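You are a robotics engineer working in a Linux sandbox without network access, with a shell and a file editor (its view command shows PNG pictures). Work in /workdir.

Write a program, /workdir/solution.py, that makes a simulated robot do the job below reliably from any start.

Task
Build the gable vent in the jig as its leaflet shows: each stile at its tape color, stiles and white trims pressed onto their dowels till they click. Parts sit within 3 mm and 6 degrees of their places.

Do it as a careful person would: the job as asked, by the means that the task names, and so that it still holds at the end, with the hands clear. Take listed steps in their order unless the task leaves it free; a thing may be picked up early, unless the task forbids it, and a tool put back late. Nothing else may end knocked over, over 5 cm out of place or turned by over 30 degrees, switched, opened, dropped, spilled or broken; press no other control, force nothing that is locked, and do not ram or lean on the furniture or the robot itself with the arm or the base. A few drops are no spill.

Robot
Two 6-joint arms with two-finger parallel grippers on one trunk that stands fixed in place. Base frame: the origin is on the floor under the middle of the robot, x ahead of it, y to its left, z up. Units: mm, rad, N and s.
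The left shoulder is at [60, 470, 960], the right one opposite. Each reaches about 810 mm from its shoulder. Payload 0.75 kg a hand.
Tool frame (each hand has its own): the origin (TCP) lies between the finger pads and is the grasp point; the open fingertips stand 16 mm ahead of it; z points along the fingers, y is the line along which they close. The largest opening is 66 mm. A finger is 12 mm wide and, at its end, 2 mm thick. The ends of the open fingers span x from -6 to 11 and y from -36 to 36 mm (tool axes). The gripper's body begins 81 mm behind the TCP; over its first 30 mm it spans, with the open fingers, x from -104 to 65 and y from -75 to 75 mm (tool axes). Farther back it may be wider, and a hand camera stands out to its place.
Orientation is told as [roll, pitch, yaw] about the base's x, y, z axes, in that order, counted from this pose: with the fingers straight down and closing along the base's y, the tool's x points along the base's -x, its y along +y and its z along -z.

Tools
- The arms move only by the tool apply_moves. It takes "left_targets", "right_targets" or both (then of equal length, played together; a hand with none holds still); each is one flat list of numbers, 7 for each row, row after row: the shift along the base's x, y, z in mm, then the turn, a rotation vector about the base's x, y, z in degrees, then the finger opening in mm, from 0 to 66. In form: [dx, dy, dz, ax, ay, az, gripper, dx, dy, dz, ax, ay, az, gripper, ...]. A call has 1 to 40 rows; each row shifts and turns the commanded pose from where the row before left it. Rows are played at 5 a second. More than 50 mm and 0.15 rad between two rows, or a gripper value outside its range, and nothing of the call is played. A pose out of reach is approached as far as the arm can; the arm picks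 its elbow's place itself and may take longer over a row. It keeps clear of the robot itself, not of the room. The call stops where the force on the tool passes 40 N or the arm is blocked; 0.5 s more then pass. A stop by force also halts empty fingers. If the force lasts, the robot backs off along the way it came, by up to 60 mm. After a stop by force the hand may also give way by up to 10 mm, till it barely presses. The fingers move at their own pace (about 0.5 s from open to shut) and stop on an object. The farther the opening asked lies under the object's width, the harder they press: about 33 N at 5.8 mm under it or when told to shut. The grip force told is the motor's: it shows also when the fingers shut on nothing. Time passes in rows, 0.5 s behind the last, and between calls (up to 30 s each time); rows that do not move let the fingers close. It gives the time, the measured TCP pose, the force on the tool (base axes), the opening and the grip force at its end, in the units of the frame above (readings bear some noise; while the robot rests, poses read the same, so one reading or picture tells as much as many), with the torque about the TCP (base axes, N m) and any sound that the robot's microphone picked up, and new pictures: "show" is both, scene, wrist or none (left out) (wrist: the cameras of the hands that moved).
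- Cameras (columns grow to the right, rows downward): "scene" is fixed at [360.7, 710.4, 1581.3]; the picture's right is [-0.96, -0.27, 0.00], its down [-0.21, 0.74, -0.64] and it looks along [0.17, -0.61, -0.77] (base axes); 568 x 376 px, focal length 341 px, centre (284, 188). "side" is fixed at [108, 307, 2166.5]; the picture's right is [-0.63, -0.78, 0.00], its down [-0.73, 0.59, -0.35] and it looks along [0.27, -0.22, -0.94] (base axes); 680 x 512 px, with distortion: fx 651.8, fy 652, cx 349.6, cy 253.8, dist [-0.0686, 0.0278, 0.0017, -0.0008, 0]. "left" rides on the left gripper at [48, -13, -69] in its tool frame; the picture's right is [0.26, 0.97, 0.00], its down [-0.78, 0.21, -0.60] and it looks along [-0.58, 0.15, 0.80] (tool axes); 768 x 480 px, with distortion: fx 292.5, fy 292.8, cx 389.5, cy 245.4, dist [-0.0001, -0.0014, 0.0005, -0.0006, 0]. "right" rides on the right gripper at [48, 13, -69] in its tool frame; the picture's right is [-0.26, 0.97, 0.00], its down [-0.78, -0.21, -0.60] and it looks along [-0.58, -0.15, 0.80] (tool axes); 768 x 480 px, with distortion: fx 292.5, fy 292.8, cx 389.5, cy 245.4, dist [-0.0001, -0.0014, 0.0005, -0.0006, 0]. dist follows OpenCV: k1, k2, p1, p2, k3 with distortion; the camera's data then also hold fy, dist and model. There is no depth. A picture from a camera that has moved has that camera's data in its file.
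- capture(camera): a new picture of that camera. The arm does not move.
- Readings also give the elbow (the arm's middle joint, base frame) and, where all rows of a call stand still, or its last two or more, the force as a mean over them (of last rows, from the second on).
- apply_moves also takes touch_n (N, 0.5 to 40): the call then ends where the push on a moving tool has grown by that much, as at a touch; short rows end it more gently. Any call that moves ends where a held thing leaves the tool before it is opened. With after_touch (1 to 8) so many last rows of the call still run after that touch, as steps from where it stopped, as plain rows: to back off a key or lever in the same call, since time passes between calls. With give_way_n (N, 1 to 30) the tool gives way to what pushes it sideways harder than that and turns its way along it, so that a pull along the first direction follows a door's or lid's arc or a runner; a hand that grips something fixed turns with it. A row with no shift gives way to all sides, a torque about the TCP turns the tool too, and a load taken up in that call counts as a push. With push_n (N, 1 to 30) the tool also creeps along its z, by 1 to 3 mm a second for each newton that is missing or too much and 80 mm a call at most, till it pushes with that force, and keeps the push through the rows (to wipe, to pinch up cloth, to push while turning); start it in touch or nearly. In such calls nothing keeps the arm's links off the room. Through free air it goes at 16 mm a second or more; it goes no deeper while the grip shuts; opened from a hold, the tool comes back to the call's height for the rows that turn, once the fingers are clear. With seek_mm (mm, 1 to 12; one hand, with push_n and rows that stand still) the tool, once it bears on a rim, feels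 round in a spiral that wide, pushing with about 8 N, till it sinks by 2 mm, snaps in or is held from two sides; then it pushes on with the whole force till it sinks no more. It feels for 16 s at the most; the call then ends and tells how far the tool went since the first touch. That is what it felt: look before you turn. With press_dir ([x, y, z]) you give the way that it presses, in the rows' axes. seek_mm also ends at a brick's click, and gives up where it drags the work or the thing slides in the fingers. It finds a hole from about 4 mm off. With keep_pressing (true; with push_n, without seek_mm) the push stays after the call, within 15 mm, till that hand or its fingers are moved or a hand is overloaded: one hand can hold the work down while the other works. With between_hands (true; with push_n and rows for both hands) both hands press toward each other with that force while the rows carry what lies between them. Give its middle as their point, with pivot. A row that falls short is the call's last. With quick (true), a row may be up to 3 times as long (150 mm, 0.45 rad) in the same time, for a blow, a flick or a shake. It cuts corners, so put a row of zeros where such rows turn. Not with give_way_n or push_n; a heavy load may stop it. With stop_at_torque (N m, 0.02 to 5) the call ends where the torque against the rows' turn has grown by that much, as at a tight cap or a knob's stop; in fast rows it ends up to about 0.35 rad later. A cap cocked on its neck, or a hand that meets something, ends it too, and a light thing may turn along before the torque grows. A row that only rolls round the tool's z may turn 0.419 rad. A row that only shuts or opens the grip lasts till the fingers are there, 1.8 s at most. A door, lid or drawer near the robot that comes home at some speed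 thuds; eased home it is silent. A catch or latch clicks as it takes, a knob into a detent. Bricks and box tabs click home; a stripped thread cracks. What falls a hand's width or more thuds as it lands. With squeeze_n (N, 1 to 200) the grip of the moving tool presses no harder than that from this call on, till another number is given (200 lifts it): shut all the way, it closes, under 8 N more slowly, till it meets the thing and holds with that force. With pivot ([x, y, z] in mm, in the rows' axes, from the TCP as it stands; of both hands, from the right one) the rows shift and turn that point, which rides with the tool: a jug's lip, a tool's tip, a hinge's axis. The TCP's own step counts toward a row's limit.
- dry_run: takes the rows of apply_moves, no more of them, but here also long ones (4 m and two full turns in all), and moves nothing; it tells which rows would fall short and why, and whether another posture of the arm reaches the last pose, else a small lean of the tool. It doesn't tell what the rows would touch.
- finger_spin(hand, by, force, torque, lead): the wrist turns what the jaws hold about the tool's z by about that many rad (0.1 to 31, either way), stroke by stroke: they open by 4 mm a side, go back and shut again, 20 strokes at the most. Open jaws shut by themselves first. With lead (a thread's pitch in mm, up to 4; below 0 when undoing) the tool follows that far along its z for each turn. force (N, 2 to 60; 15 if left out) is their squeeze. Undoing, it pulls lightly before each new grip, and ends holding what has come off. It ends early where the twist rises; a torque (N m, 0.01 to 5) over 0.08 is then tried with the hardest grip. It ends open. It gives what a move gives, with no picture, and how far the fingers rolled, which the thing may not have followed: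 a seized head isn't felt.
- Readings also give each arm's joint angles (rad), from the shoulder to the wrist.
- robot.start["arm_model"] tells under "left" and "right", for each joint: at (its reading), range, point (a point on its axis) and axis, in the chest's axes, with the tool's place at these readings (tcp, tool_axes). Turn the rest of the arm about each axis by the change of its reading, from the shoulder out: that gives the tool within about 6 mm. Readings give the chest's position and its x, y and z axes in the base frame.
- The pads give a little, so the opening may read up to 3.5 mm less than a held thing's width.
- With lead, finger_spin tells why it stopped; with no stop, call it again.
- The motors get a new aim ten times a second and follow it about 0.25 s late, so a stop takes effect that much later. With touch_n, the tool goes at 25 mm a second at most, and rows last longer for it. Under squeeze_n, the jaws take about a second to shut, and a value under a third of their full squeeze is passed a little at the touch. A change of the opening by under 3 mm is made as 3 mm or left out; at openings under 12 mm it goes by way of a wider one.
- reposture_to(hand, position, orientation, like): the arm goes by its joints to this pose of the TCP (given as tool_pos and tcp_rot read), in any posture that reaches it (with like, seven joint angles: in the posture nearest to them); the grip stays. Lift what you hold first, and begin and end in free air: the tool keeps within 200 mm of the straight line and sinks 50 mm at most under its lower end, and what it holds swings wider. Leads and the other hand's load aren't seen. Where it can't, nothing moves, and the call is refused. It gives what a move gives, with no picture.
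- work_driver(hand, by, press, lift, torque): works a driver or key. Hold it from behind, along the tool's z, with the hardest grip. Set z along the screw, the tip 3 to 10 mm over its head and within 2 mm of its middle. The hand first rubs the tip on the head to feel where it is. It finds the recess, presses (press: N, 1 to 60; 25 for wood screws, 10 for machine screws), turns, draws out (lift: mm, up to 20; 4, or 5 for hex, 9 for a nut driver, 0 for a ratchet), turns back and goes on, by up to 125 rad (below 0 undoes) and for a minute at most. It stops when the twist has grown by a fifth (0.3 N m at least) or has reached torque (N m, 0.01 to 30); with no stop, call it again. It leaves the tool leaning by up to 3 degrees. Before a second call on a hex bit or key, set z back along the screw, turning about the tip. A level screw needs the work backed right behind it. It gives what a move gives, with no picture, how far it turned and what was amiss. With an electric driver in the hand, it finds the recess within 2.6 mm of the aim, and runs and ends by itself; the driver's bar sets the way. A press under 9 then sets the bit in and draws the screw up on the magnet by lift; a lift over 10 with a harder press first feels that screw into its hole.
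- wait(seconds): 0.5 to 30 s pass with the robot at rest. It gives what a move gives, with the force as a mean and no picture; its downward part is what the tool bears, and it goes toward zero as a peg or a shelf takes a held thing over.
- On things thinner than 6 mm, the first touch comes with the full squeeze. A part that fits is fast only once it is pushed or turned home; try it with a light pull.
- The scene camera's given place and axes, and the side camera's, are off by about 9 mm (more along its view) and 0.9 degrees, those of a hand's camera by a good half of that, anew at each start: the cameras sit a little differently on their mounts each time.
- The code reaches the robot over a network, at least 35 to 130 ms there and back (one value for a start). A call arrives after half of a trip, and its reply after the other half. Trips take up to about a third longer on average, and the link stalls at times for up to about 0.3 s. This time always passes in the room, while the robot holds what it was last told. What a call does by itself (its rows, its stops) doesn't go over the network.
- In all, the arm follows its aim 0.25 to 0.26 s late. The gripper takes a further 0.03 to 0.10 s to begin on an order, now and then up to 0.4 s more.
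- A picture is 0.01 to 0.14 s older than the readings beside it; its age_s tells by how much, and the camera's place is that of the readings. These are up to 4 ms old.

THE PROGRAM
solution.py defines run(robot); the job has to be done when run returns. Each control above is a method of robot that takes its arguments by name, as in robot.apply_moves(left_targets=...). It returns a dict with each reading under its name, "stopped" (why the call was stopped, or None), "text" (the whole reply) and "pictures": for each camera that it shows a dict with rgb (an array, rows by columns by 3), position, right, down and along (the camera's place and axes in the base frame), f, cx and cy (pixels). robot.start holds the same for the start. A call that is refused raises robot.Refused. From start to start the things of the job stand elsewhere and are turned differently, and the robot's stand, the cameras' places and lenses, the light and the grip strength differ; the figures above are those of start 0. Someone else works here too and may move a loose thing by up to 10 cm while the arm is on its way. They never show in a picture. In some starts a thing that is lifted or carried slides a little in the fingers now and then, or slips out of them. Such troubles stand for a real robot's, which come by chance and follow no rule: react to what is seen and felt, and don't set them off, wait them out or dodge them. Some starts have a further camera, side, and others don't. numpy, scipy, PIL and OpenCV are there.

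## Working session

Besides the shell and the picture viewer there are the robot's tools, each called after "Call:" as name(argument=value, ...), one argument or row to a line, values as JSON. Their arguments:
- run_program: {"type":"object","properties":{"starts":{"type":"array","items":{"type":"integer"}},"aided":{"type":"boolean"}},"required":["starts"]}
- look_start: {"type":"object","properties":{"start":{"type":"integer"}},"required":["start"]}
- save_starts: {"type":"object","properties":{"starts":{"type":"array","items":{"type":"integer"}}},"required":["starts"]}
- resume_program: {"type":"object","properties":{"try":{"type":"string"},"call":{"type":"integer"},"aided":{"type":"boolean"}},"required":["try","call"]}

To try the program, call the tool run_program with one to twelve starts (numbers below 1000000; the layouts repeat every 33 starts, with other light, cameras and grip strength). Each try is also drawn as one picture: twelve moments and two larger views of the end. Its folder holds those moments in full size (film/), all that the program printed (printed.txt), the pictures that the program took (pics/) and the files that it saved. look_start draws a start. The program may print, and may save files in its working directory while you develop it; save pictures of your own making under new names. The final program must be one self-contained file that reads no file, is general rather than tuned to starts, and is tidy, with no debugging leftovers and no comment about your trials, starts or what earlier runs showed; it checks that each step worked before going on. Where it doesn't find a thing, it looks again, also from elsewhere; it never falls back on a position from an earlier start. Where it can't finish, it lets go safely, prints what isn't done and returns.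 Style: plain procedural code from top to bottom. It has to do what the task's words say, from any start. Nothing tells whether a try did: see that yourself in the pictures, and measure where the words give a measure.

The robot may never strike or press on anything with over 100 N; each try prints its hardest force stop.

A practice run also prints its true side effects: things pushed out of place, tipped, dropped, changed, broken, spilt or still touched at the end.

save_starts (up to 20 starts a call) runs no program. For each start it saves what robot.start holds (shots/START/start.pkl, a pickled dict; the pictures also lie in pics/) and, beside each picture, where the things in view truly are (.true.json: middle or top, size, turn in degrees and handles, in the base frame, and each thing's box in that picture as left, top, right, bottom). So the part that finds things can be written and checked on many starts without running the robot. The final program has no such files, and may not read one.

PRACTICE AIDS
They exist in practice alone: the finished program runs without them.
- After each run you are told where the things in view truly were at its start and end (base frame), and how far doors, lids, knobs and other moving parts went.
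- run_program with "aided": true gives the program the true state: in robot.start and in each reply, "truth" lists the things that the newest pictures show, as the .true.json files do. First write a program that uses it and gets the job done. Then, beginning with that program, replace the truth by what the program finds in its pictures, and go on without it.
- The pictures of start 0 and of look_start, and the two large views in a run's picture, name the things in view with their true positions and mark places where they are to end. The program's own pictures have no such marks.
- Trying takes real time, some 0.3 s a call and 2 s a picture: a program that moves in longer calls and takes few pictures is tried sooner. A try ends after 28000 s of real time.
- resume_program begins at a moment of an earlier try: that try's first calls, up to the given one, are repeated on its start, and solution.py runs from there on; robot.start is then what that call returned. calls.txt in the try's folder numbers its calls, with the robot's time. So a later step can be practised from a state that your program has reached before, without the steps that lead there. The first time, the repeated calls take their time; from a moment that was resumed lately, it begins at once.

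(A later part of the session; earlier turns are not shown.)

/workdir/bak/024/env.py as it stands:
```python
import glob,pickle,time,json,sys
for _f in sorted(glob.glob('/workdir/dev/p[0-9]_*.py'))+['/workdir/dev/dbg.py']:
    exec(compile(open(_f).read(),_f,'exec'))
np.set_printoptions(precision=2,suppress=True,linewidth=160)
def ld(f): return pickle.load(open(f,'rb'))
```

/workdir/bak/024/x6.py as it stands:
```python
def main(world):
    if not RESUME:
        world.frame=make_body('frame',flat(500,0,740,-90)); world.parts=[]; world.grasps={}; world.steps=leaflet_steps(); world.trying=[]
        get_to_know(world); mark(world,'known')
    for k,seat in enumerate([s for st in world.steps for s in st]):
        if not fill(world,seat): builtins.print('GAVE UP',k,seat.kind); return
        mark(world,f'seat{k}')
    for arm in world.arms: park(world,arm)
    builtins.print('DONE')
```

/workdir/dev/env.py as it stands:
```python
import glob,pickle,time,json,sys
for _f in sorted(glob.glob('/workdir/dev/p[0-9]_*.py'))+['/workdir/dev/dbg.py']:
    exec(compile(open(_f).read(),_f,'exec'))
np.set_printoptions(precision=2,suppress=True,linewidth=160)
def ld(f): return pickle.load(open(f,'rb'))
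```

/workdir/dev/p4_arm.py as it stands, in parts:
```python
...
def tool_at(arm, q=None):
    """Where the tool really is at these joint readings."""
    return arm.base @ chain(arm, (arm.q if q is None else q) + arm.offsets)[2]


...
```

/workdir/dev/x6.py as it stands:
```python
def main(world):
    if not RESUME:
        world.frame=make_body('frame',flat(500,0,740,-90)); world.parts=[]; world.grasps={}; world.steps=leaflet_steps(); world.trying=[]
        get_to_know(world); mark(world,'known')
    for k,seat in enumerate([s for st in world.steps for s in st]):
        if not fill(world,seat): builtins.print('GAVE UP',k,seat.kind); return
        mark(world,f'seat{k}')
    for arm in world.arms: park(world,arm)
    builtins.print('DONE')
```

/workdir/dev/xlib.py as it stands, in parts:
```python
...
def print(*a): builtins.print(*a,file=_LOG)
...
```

Call:
run_program(
  starts=[1,2,16,13],
  aided=true,
)

```text
start 1: the program ran to its end; ended at 1566 s after 798 calls; force stops 0; side effects: none; picture: runs/024_start1/film.png
truly, at the start (base frame, mm): end board middle [522.0, -299.0, 773.0], turned -96.0 degrees; end board middle [556.0, -303.0, 773.0], turned -96.0 degrees; cedar slat middle [353.0, -282.0, 770.0], turned -96.0 degrees; cedar slat middle [387.0, -285.0, 770.0], turned -96.0 degrees; cedar slat middle [421.0, -289.0, 770.0], turned -96.0 degrees; cedar slat middle [454.0, -292.0, 770.0], turned -96.0 degrees; cedar slat middle [488.0, -296.0, 770.0], turned -96.0 degrees; blue taped stile middle [437.0, 195.0, 767.0], turned -1.0 degrees; green taped stile middle [388.0, 247.0, 767.0], turned 1.0 degrees; long trim middle [460.0, 338.0, 749.0], turned 14.0 degrees; long trim middle [441.0, 493.0, 749.0], turned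 10.0 degrees; short trim middle [321.0, -501.0, 749.0], turned 34.0 degrees; short trim middle [682.0, -337.0, 749.0], turned 139.0 degrees; slat rack middle [454.0, -292.0, 750.0], turned -96.0 degrees; screen frame middle [430.0, -20.0, 753.0], turned -90.0 degrees; gable vent leaflet middle [734.0, 71.0, 873.0], turned -92.0 degrees
truly, at the end (base frame, mm): end board middle [429.0, -138.0, 779.0], turned 0.0 degrees; end board middle [429.0, 100.0, 779.0], turned 0.0 degrees; cedar slat middle [429.0, -20.0, 772.0], turned 180.0 degrees; cedar slat middle [430.0, 20.0, 772.0], turned 180.0 degrees; cedar slat middle [429.0, 60.0, 772.0], turned 180.0 degrees; cedar slat middle [430.0, -100.0, 772.0], turned 180.0 degrees; cedar slat middle [429.0, -60.0, 772.0], turned 180.0 degrees; blue taped stile middle [351.0, -19.0, 779.0], turned -90.0 degrees; green taped stile middle [509.0, -19.0, 779.0], turned -90.0 degrees; long trim middle [512.0, -19.0, 805.0], turned 90.0 degrees; long trim middle [348.0, -19.0, 805.0], turned -90.0 degrees; short trim middle [429.0, -138.0, 805.0], turned 0.0 degrees; short trim middle [429.0, 100.0, 805.0], turned -1.0 degrees; slat rack middle [453.0, -292.0, 750.0], turned -96.0 degrees
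DONE

start 2: the program ran to its end; ended at 1650 s after 907 calls; force stops 0; side effects: none; picture: runs/024_start2/film.png
truly, at the start (base frame, mm): end board middle [510.0, -244.0, 773.0], turned -94.0 degrees; end board middle [544.0, -246.0, 773.0], turned -94.0 degrees; cedar slat middle [341.0, -233.0, 770.0], turned -94.0 degrees; cedar slat middle [375.0, -235.0, 770.0], turned -94.0 degrees; cedar slat middle [409.0, -237.0, 770.0], turned -94.0 degrees; cedar slat middle [442.0, -240.0, 770.0], turned -94.0 degrees; cedar slat middle [476.0, -242.0, 770.0], turned -94.0 degrees; blue taped stile middle [483.0, 212.0, 767.0], turned 1.0 degrees; green taped stile middle [441.0, 293.0, 767.0], turned 0.0 degrees; long trim middle [509.0, 376.0, 749.0], turned 12.0 degrees; long trim middle [517.0, 487.0, 749.0], turned -7.0 degrees; short trim middle [479.0, -398.0, 749.0], turned -2.0 degrees; short trim middle [645.0, -375.0, 749.0], turned 15.0 degrees; screen frame middle [480.0, 30.0, 753.0], turned -90.0 degrees; slat rack middle [442.0, -240.0, 750.0], turned -94.0 degrees
truly, at the end (base frame, mm): end board middle [480.0, -90.0, 779.0], turned 0.0 degrees; end board middle [481.0, 149.0, 779.0], turned 0.0 degrees; cedar slat middle [481.0, -52.0, 772.0], turned 0.0 degrees; cedar slat middle [480.0, -12.0, 772.0], turned 180.0 degrees; cedar slat middle [481.0, 28.0, 772.0], turned 180.0 degrees; cedar slat middle [480.0, 68.0, 772.0], turned 180.0 degrees; cedar slat middle [481.0, 108.0, 772.0], turned 180.0 degrees; blue taped stile middle [402.0, 30.0, 779.0], turned -90.0 degrees; green taped stile middle [560.0, 29.0, 779.0], turned -90.0 degrees; long trim middle [563.0, 29.0, 805.0], turned -90.0 degrees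; long trim middle [399.0, 30.0, 805.0], turned 90.0 degrees; short trim middle [481.0, 149.0, 805.0], turned 180.0 degrees; short trim middle [480.0, -90.0, 805.0], turned 0.0 degrees; slat rack middle [443.0, -240.0, 750.0], turned -94.0 degrees
DONE

start 16: the program ran to its end; ended at 1355 s after 745 calls; force stops 0; side effects: none; picture: runs/024_start16/film.png
truly, at the start (base frame, mm): end board middle [553.0, -250.0, 773.0], turned -89.0 degrees; end board middle [587.0, -249.0, 773.0], turned -89.0 degrees; cedar slat middle [383.0, -254.0, 770.0], turned -89.0 degrees; cedar slat middle [417.0, -253.0, 770.0], turned -89.0 degrees; cedar slat middle [451.0, -252.0, 770.0], turned -89.0 degrees; cedar slat middle [485.0, -252.0, 770.0], turned -89.0 degrees; cedar slat middle [519.0, -251.0, 770.0], turned -89.0 degrees; blue taped stile middle [472.0, 229.0, 767.0], turned -170.0 degrees; green taped stile middle [507.0, 301.0, 767.0], turned -4.0 degrees; long trim middle [460.0, 390.0, 749.0], turned 6.0 degrees; long trim middle [511.0, 569.0, 749.0], turned -9.0 degrees; short trim middle [406.0, -440.0, 749.0], turned 105.0 degrees; short trim middle [601.0, -438.0, 749.0], turned -64.0 degrees; slat rack middle [485.0, -252.0, 750.0], turned -89.0 degrees; screen frame middle [480.0, 30.0, 753.0], turned -90.0 degrees
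truly, at the end (base frame, mm): end board middle [480.0, -89.0, 779.0], turned 0.0 degrees; end board middle [480.0, 150.0, 779.0], turned 0.0 degrees; cedar slat middle [480.0, -51.0, 772.0], turned 0.0 degrees; cedar slat middle [480.0, -11.0, 772.0], turned 0.0 degrees; cedar slat middle [480.0, 29.0, 772.0], turned 0.0 degrees; cedar slat middle [480.0, 69.0, 772.0], turned 0.0 degrees; cedar slat middle [480.0, 109.0, 772.0], turned 180.0 degrees; blue taped stile middle [401.0, 31.0, 779.0], turned -90.0 degrees; green taped stile middle [559.0, 31.0, 779.0], turned -90.0 degrees; long trim middle [562.0, 31.0, 805.0], turned 90.0 degrees; long trim middle [398.0, 31.0, 805.0], turned 90.0 degrees; short trim middle [480.0, 150.0, 805.0], turned 0.0 degrees; short trim middle [480.0, -89.0, 805.0], turned 0.0 degrees; slat rack middle [478.0, -252.0, 750.0], turned -89.0 degrees
DONE

start 13: the program ran to its end; ended at 1528 s after 857 calls; force stops 0; side effects: none; picture: runs/024_start13/film.png
truly, at the start (base frame, mm): end board middle [610.0, -275.0, 773.0], turned -110.0 degrees; end board middle [642.0, -286.0, 773.0], turned -110.0 degrees; cedar slat middle [450.0, -216.0, 770.0], turned -110.0 degrees; cedar slat middle [482.0, -228.0, 770.0], turned -110.0 degrees; cedar slat middle [514.0, -239.0, 770.0], turned -110.0 degrees; cedar slat middle [546.0, -251.0, 770.0], turned -110.0 degrees; cedar slat middle [578.0, -263.0, 770.0], turned -110.0 degrees; blue taped stile middle [541.0, 244.0, 767.0], turned -5.0 degrees; green taped stile middle [530.0, 294.0, 767.0], turned 0.0 degrees; long trim middle [581.0, 361.0, 749.0], turned -6.0 degrees; long trim middle [502.0, 508.0, 749.0], turned 12.0 degrees; short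 trim middle [461.0, -482.0, 749.0], turned -94.0 degrees; short trim middle [584.0, -464.0, 749.0], turned 12.0 degrees; slat rack middle [546.0, -251.0, 750.0], turned -110.0 degrees; screen frame middle [530.0, 30.0, 753.0], turned -90.0 degrees
truly, at the end (base frame, mm): end board middle [530.0, -89.0, 779.0], turned 180.0 degrees; end board middle [530.0, 149.0, 779.0], turned 0.0 degrees; cedar slat middle [530.0, -11.0, 772.0], turned 0.0 degrees; cedar slat middle [531.0, 29.0, 772.0], turned 0.0 degrees; cedar slat middle [531.0, 69.0, 772.0], turned 180.0 degrees; cedar slat middle [531.0, 109.0, 772.0], turned 180.0 degrees; cedar slat middle [531.0, -51.0, 772.0], turned 0.0 degrees; blue taped stile middle [451.0, 30.0, 779.0], turned -90.0 degrees; green taped stile middle [609.0, 30.0, 779.0], turned -90.0 degrees; long trim middle [448.0, 30.0, 805.0], turned -90.0 degrees; long trim middle [612.0, 30.0, 805.0], turned -90.0 degrees; short trim middle [530.0, -89.0, 805.0], turned 0.0 degrees; short trim middle [530.0, 149.0, 805.0], turned 0.0 degrees; slat rack middle [544.0, -251.0, 750.0], turned -110.0 degrees
DONE
```

```bash
cd /workdir; cat > dev/sm.sh <<'E'
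#!/bin/bash
# summary of runs NNN
for d in /workdir/runs/$1_*; do echo "== $(basename $d): $(grep -c 'MARK seat' $d/log.txt) seated; $(cat $d/printed.txt | tail -1 | cut -c1-80)"; grep -B1 "^SETBACK" $d/log.txt | grep -v "^--" | cut -c1-${2:-150} | awk '/^SETBACK/{print "   ",prev,"@",$2,$3;next}{prev=$0}'; grep -A12 Traceback $d/log.txt | tail -4 | cut -c1-200; done
E
chmod +x dev/sm.sh; dev/sm.sh 024
```

```text
== 024_start1: 13 seated; DONE
    blue stile: the blue stile does not go in @ 117 87
== 024_start13: 13 seated; DONE
    short trim: the short trim is no longer where it was @ 758 239
== 024_start16: 13 seated; DONE
== 024_start2: 13 seated; DONE
    blue stile: the hand does not get round the blue stile @ 122 89
    blue stile: no blue stile is found @ 175 133
    short trim: the short trim is no longer where it was @ 769 300
```

```bash
cd /workdir
mkdir -p bak/024; cp dev/*.py bak/024/; F='grep -v " fit \| search \| spot \| sight \| rack \[\|press "'
echo 1; eval $F runs/024_start1/log.txt | sed -n '/MARK seat0/,/MARK seat1 /p' | cut -c1-170 | head -40
echo 2; eval $F runs/024_start2/log.txt | sed -n '/MARK seat0/,/MARK seat1 /p' | cut -c1-170 | head -24
for s in 2 13; do grep -B3 -A3 "no longer" runs/024_start$s/log.txt | cut -c1-170; grep "again" runs/024_start$s/log.txt; done
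```

```text
1
MARK seat0 102
  plan blue stile left w22x3a30 0.2 pick 102
      resting blue stile [ 0.5  0.7 -0.1 -0.4 -0.1  0.8] True
      resting blue stile [-1.  -1.7  0.1  0.1  0.1 -0.8] True
      closed left 21.3 of 22.0 squeeze 33.5
  plan blue stile left w22x3a30 0.2 seat 112
      hold change [ -0.9   1.9 -23.3   0.3  -1.9   0.2]
blue stile: the blue stile does not go in
SETBACK 117 87 [([352.0, -20.0, 794.0], -90, [763.0, 826.0])]
  plan blue stile left w22x1a30 9.5 pass 119
      hold change [ 0.5 -2.8 -0.  -0.1 -0.1 -0.1]
      hold change [ 2.  -0.2 -0.7 -1.7 -0.1  0. ]
      closed right 21.3 of 22.0 squeeze 32.4
  plan blue stile right w22x36a-150 4.3 pass 141
      hold change [-1.1 -1.6 -3.1  0.3 -0.1  0.4]
      hold change [-0.6  2.1  1.4  0.4 -0.   0.1]
      closed left 21.3 of 22.0 squeeze 32.7
  plan blue stile left w22x2a20 0.2 seat 161
      hold change [-2.4  1.3  1.3 -0.6  1.2  0.3]
      hold change [-0.2 -0.5 -0.4  0.1 -0.2  0.1]
      seen at [ 0.1 -0.  20.   0.   0.9 20.4]
  >> 178 the left tool went since the first touch: [5.7, 2.0, -16.1] | stopped in row 2 (left hand): it sank and bears again, or is held from two sides; the commanded pos
      felt [ 5.1 10.9 -3.2  5.1 11.3 -0.3] [-0.3  2.1  3.8]
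      hold change [-1.   1.1  2.2  1.4  0.8  0.1]
      seen at [ 4.1 11.7  0.3  4.1 12.6  0.6]
      hold change [ 0.2 -0.4  0.4 -0.7  0.1 -0. ]
      seen at [ 0.8  0.7 25.6  0.8  1.2 26.6]
  >> 193 the left tool went since the first touch: [-2.0, 5.3, -13.3] | stopped in row 2 (left hand): it sank and bears again, or is held from two sides; the commanded po
      felt [-0.2 -0.3 -2.1 -0.3  1.3  4.3] [0.  1.2 4.1]
      hold change [ 0.3 -0.3  0.5 -0.1  1.9 -0.1]
      seen at [ 0.  -0.5  1.5 -0.   0.9  1.8]
  >> 204 heard: snap
      seated at [ 0.   0.1 -0.3  0.  -0.  -0. ]
MARK seat1 211
2
MARK seat0 107
  plan blue stile left w22x3a30 0.2 pick 107
      resting blue stile [ 2.  -0.7  1.3 -0.6  0.4  0.3] True
      resting blue stile [-1.7 -0.5 -0.4 -0.2  0.1 -0.1] True
blue stile: the hand does not get round the blue stile
SETBACK 122 89 [([483.0, 212.0, 757.0], 0, [740.0, 774.0])]
   again blue stile False [481.05 214.91 762.61] 1.263608534986761
blue stile: no blue stile is found
SETBACK 175 133 [([482.0, 218.0, 753.0], 0, [740.0, 767.0])]
   again blue stile True [480.79 227.35 752.53] 0.6337825914686802
  plan blue stile left w44x1a90 6.8 pick 187
      resting blue stile [-0.5 -0.2  1.2 -2.2 -0.3 -0. ] True
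      resting blue stile [-0.4  0.7 -0.9 -0.2  0.3 -0.2] True
      closed left 43.5 of 44.0 squeeze 32.8
  plan blue stile left w44x1a90 6.2 pass 198
      hold change [ 1.9 -2.9  2.3 -0.  -0.1  0.4]
      hold change [-0.1  1.4  0.3  0.2 -0.  -0.2]
      closed right 21.1 of 22.0 squeeze 32.3
  plan blue stile right w22x16a-30 0.9 seat 218
      hold change [ 0.4 -0.6 -0.7 -0.4  0.8 -0.3]
      hold change [-0.2  1.6 -0.6  2.  -0.1  0. ]
      seen at [-0.6  1.7 19.3 -0.6  1.8 19.7]
  >> 236 the right tool went since the first touch: [-3.2, -2.1, -13.2] | stopped in row 2 (right hand): it sank and bears again, or is held from two sides; the commanded
      felt [-2.   1.5  3.4 -2.1  0.9 -3.3] [ 1.3 -0.6  1.2]
  plan short trim right w40x0a-30 2.9 pick 765
   300 fit short trim right 0.19 32 0.19 32 3.88
      resting short trim [-0.5  9.3 -1.  -0.4  0.7  2.9] False
short trim: the short trim is no longer where it was
SETBACK 769 300 [([442.0, -344.0, 749.0], 3, [740.0, 758.0]), ([645.0, -375.0, 749.0], 15, [740.0, 758.0])]
   301 search short trim [ 433.66 -323.6   747.59] 5.12 1.06 0.79 188 1.0 1.0
   302 search short trim [ 434.6  -324.81  747.42] 165.88 0.34 0.18 40 1.0 1.0
  >> 85 the left tool went since the first touch: [-5.0, 5.0, -8.1] | stopped in row 2 (left hand): it sank and bears again, or is held from two sides; the commanded pose is now the measured one
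  >> 100 the left tool went since the first touch: [-4.8, 2.9, -14.9] | heard: snap | stopped in row 2 (left hand): it sank and bears again, or is held from two sides; the commanded pose is now the measured one
   again blue stile False [481.05 214.91 762.61] 1.263608534986761
   again blue stile True [480.79 227.35 752.53] 0.6337825914686802
  >> 236 the right tool went since the first touch: [-3.2, -2.1, -13.2] | stopped in row 2 (right hand): it sank and bears again, or is held from two sides; the commanded pose is now the measured one
  >> 250 the right tool went since the first touch: [-1.4, -1.5, -12.1] | heard: snap | stopped in row 2 (right hand): it sank and bears again, or is held from two sides; the commanded pose is now the measured one
  >> 701 the left tool went since the first touch: [-2.0, 1.0, -9.2] | heard: snap | stopped in row 2 (left hand): it sank and bears again, or is held from two sides; the commanded pose is now the measured one
  >> 745 the left tool went since the first touch: [-0.1, 0.2, -6.6] | stopped in row 2 (left hand): it sank and bears again, or is held from two sides; the commanded pose is now the measured one
   again short trim True [ 433.66 -323.6   747.59] 5.1243900086264285
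  >> 884 the left tool went since the first touch: [-1.6, 2.1, -7.5] | stopped in row 2 (left hand): it sank and bears again, or is held from two sides; the commanded pose is now the measured one
   238 fit short trim right 0.0 0 0.4 121 0.1
   239 fit short trim right 0.64 121 0.4 121 0.1
      resting short trim [ 0.2  0.1 -0.1  0.5  0.1  0. ] False
short trim: the short trim is no longer where it was
SETBACK 758 239 [([530.0, -89.0, 805.0], 0, [796.0, 814.0]), ([536.0, -522.0, 749.0], 11, [740.0, 758.0])]
   240 search short trim [ 539.25 -521.03  746.69] 11.52 1.07 0.82 168 1.0 1.0
   241 search short trim [ 538.88 -530.75  750.1 ] 171.22 0.34 0.14 30 1.0 1.0
  >> 82 the left tool went since the first touch: [-1.1, 0.4, -11.4] | stopped in row 2 (left hand): it sank and bears again, or is held from two sides; the commanded pose is now the measured one
  >> 132 the left tool went since the first touch: [-0.4, 1.7, -12.5] | stopped in row 2 (left hand): it sank and bears again, or is held from two sides; the commanded pose is now the measured one
  >> 630 the left tool went since the first touch: [-0.2, -0.1, -6.5] | stopped in row 2 (left hand): it sank and bears again, or is held from two sides; the commanded pose is now the measured one
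  >> 734 the right tool went since the first touch: [-0.8, -2.7, -11.3] | stopped in row 2 (right hand): it sank and bears again, or is held from two sides; the commanded pose is now the measured one
   again short trim True [ 539.25 -521.03  746.69] 11.520534519871454
  >> 834 the left tool went since the first touch: [0.5, 1.6, -6.5] | stopped in row 2 (left hand): it sank and bears again, or is held from two sides; the commanded pose is now the measured one
```

View /workdir/runs/024_start13/film.png

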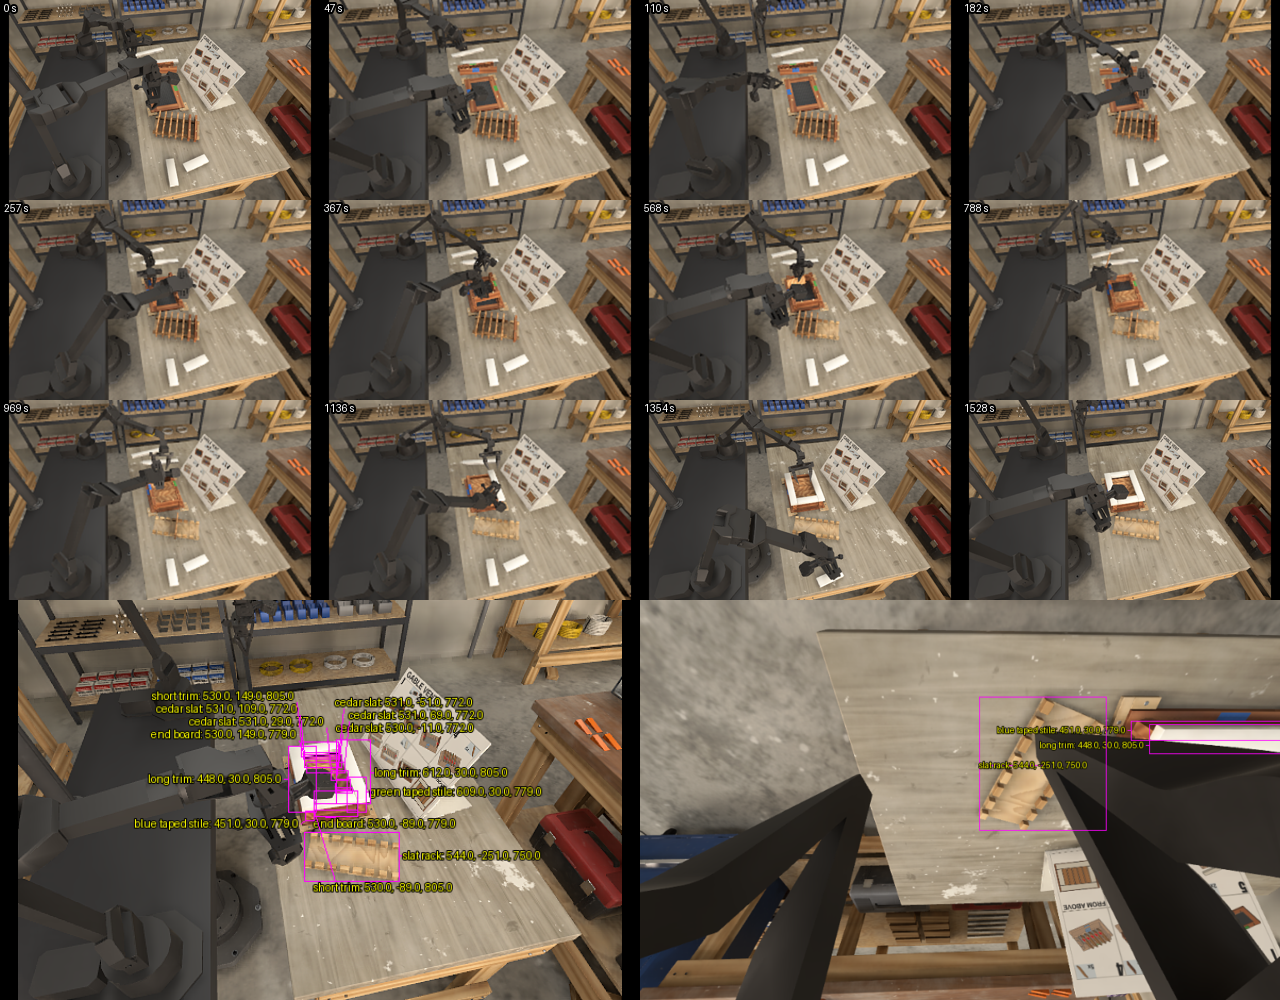

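```bash
cd /workdir; cat > tmp/jl.py <<'E'
exec(open('dev/env.py').read())
# usage: jl.py run mark0 mark1 from to
run,m0,m1,a,b=sys.argv[1:6]
w=ld(f'runs/{run}/{m1}.pkl'); n0=len(ld(f'runs/{run}/{m0}.pkl').log)
A={a.side:a for a in w.arms}
np.set_printoptions(precision=2,suppress=True,linewidth=200)
for i,e in list(enumerate(w.log[n0:]))[int(a):int(b)]:
    side,start,goal,q,aim,way,F,st=e
    arm=A[side]
    print(i,side[0],goal,tool_at(arm,goal)[:3,3].round(),'q-g',((q-goal)*1000).round().astype(int),'err',(tool_at(arm,q)[:3,3]-tool_at(arm,goal)[:3,3]).round(1),F.round(),st or '')
E
python3 tmp/jl.py 024_start2 seat0 seat1 0 14; echo; python3 tmp/jl.py 024_start1 seat0 seat1 36 56;  sed -n 104,124p runs/024_start2/calls.txt | tr '\n' ';'
```

```text
0 l [-0.49  0.41  1.73 -0.19  0.77 -1.7 ] [467. 229. 858.] q-g [  5  -6 -22 -20  33  18] err [ 1.4 -2.1  8.4] [ 4. -2. -1.] 
1 l [-0.7   0.35  1.83  0.6   0.61  2.09] [475. 215. 877.] q-g [-13  17 -34  15  62   1] err [1.3 0.2 1.3] [ 2. -2. -2.] 
2 l [-0.7   0.45  1.87  0.73  0.5   1.94] [475. 215. 827.] q-g [ -9   1 -31 -14  53  22] err [ 2.3 -1.4  6.7] [-0. -1.  2.] 
3 l [-0.69  0.5   1.86  0.77  0.47  1.9 ] [478. 215. 809.] q-g [ -6  -4 -17   3  41  -1] err [2.  0.8 6. ] [ 1. -1.  1.] 
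4 l [-0.69  0.5   1.86  0.77  0.47  1.9 ] [478. 215. 809.] q-g [ -4  -3 -12   5  35  -2] err [1.6 2.2 4.4] [ 1. -1.  2.] 
5 l [-0.69  0.5   1.86  0.77  0.47  1.9 ] [478. 215. 809.] q-g [ -1  -2 -10 -13  44  14] err [-0.3  5.2  2. ] [-0.  0.  0.] 
6 l [-0.69  0.5   1.86  0.77  0.47  1.9 ] [478. 215. 809.] q-g [  0   0 -12   0  40   8] err [1.6 5.1 2.5] [-1.  0.  0.] 
7 l [-0.69  0.5   1.86  0.77  0.47  1.9 ] [478. 215. 809.] q-g [  0   0 -11   5  45   0] err [1.4 6.4 2.3] [-0.  1.  1.] 
8 l [-0.69  0.59  1.85  0.89  0.4   1.76] [481. 215. 771.] q-g [ -2 -11 -13 -14  39  18] err [3.1 2.3 7.9] [ 0. -1.  0.] 
9 l [-0.69  0.59  1.85  0.89  0.4   1.76] [481. 215. 771.] q-g [-2 -7 -7 -6 43 10] err [1.1 5.  4.4] [ 1. -1.  1.] 
10 l [-0.69  0.59  1.85  0.89  0.4   1.76] [481. 215. 771.] q-g [ -1  -7  -7 -11  40  20] err [1.1 5.  4.2] [-1. -0.  4.] 
11 l [-0.69  0.59  1.85  0.89  0.4   1.76] [481. 215. 771.] q-g [ -1  -7  -7 -11  40  20] err [1.1 5.  4.2] [-0. -0.  4.] 
12 l [-0.72  0.43  1.89  0.74  0.54  1.91] [464. 219. 831.] q-g [  7  14 -26   1  42  15] err [ 5.4  5.8 -0. ] [ 3. -2. -1.] 
13 r [ 0.25 -0.25  1.85  0.    1.5   0.  ] [ 345. -392. 1059.] q-g [ 3 -7  1  2 -4 -2] err [-0.4  1.1  1.8] [1. 0. 1.] 

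36 r [ 0.75  0.6   1.32  1.3   0.76 -1.3 ] [417.  51. 979.] q-g [  1  10 -11   2   6   2] err [-0.2  2.2 -1.4] [ 4.  4. -1.] 
37 r [ 0.72  0.56  1.36  1.31  0.79 -1.32] [417.  35. 987.] q-g [0 0 0 2 0 0] err [-0.2  0.2  0.3] [ 3.  3. -0.] 
38 r [ 0.25 -0.25  1.85  0.    1.5   0.  ] [ 338. -405. 1055.] q-g [ -5 -17  -1  10  -5 -13] err [-0.6  0.4  5.1] [ 3. -0.  1.] 
39 l [-0.48  0.64  1.95 -2.    1.57  2.29] [407. 110. 969.] q-g [-2  4 -2 -2  0  6] err [ 0.  -0.8 -1.2] [ 1. -1. -3.] 
40 l [-1.01  0.66  1.26 -0.14  0.92  0.65] [347. -24. 872.] q-g [ 0 -3 -3  0 11 -1] err [-0.6  0.8  2. ] [-2.  2. -2.] 
41 l [-1.01  0.73  1.31 -0.16  0.8   0.69] [347. -24. 822.] q-g [ 0 -4  3  1  1 -3] err [-0.3  0.7  1.3] [ 0. -1. -1.] 
42 r [0.46 0.74 1.36 1.07 1.42 1.01] [ 403. -105.  883.] q-g [ 0 -2  9 -5 -4 -3] err [-1.3 -1.6 -2.5] [-3. -1.  0.] 
43 l [-1.01  0.76  1.34 -0.19  0.73  0.72] [345. -26. 803.] q-g [ 2 -3 -5  1  9 -2] err [ 1.  -0.   2.8] [-0. -2. -0.] 
44 l [-1.01  0.76  1.34 -0.19  0.73  0.72] [345. -26. 803.] q-g [ 1  2 -4  2  2 -4] err [ 0.9 -0.3  0.1] [ 0. -1.  0.] 
45 l [-1.01  0.77  1.33 -0.19  0.73  0.73] [345. -27. 799.] q-g [-1  2  3  3 -1  1] err [-0.8  0.8 -1.8] [-2.  3. -0.] 
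46 l [-1.01  0.77  1.33 -0.19  0.73  0.73] [345. -27. 799.] q-g [-1  2 -2 -3  2  4] err [-0.8 -0.5 -0.4] [-0.  0. -1.] 
47 l [-1.01  0.77  1.33 -0.19  0.73  0.73] [345. -27. 799.] q-g [-2  1  2 -2 -7  2] err [-0.5 -0.9 -0.7] [ 2. -3. -1.] 
48 l [-1.01  0.77  1.33 -0.19  0.73  0.73] [345. -27. 799.] q-g [-1  1  1 -1  1  3] err [-0.9  0.3 -1. ] [-0. -1. -2.] 
49 l [-1.01  0.77  1.33 -0.19  0.73  0.73] [345. -27. 799.] q-g [-1  1 -1 -1  6  3] err [-1.   0.4 -0.6] [-0. -0. -3.] 
50 l [-1.    0.78  1.29 -0.19  0.74  0.73] [356. -31. 804.] q-g [  0 -11  -2  -4 -17   1] err [ 3.1 -4.5  8.2] [-0. -1. -2.] 
51 l [-1.    0.77  1.33 -0.23  0.74  0.76] [345. -27. 801.] q-g [ -2 -12   0   3 -20 -13] err [ 3.1 -4.4  7.8] [ 2. -3. -1.] 
52 l [-1.    0.77  1.33 -0.23  0.74  0.76] [345. -27. 801.] q-g [  0 -12   3 -12 -13   9] err [ 1.2 -3.5  7.3] [ 1. -1. -1.] 
53 l [-1.    0.77  1.33 -0.23  0.74  0.76] [345. -27. 801.] q-g [  1 -12   3  -3  -2   4] err [ 1.  -1.1  6.3] [-3.  2.  0.] 
54 l [-1.    0.77  1.33 -0.23  0.74  0.76] [345. -27. 801.] q-g [  1 -11   3   2  -1  -4] err [ 1.1 -0.4  5.2] [-1.  4. -0.] 
55 l [-1.01  0.77  1.34 -0.22  0.72  0.76] [345. -27. 796.] q-g [ 2 -3 -5 -1  7 -3] err [ 1.3 -0.5  3.2] [-0. -1. -0.] 
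104 244.3 s apply_moves;105 246.2 s apply_moves;106 246.2 s capture;107 246.8 s capture;108 251.1 s apply_moves;109 251.2 s capture;110 260.0 s apply_moves;111 261.2 s apply_moves;112 262.2 s apply_moves;113 262.4 s capture;114 263.7 s apply_moves;115 264.6 s apply_moves;116 265.4 s apply_moves;117 266.2 s apply_moves;118 267.0 s apply_moves;119 269.0 s apply_moves;120 269.9 s apply_moves;121 270.7 s apply_moves;122 271.5 s apply_moves;123 271.6 s capture;124 274.6 s apply_moves;
```

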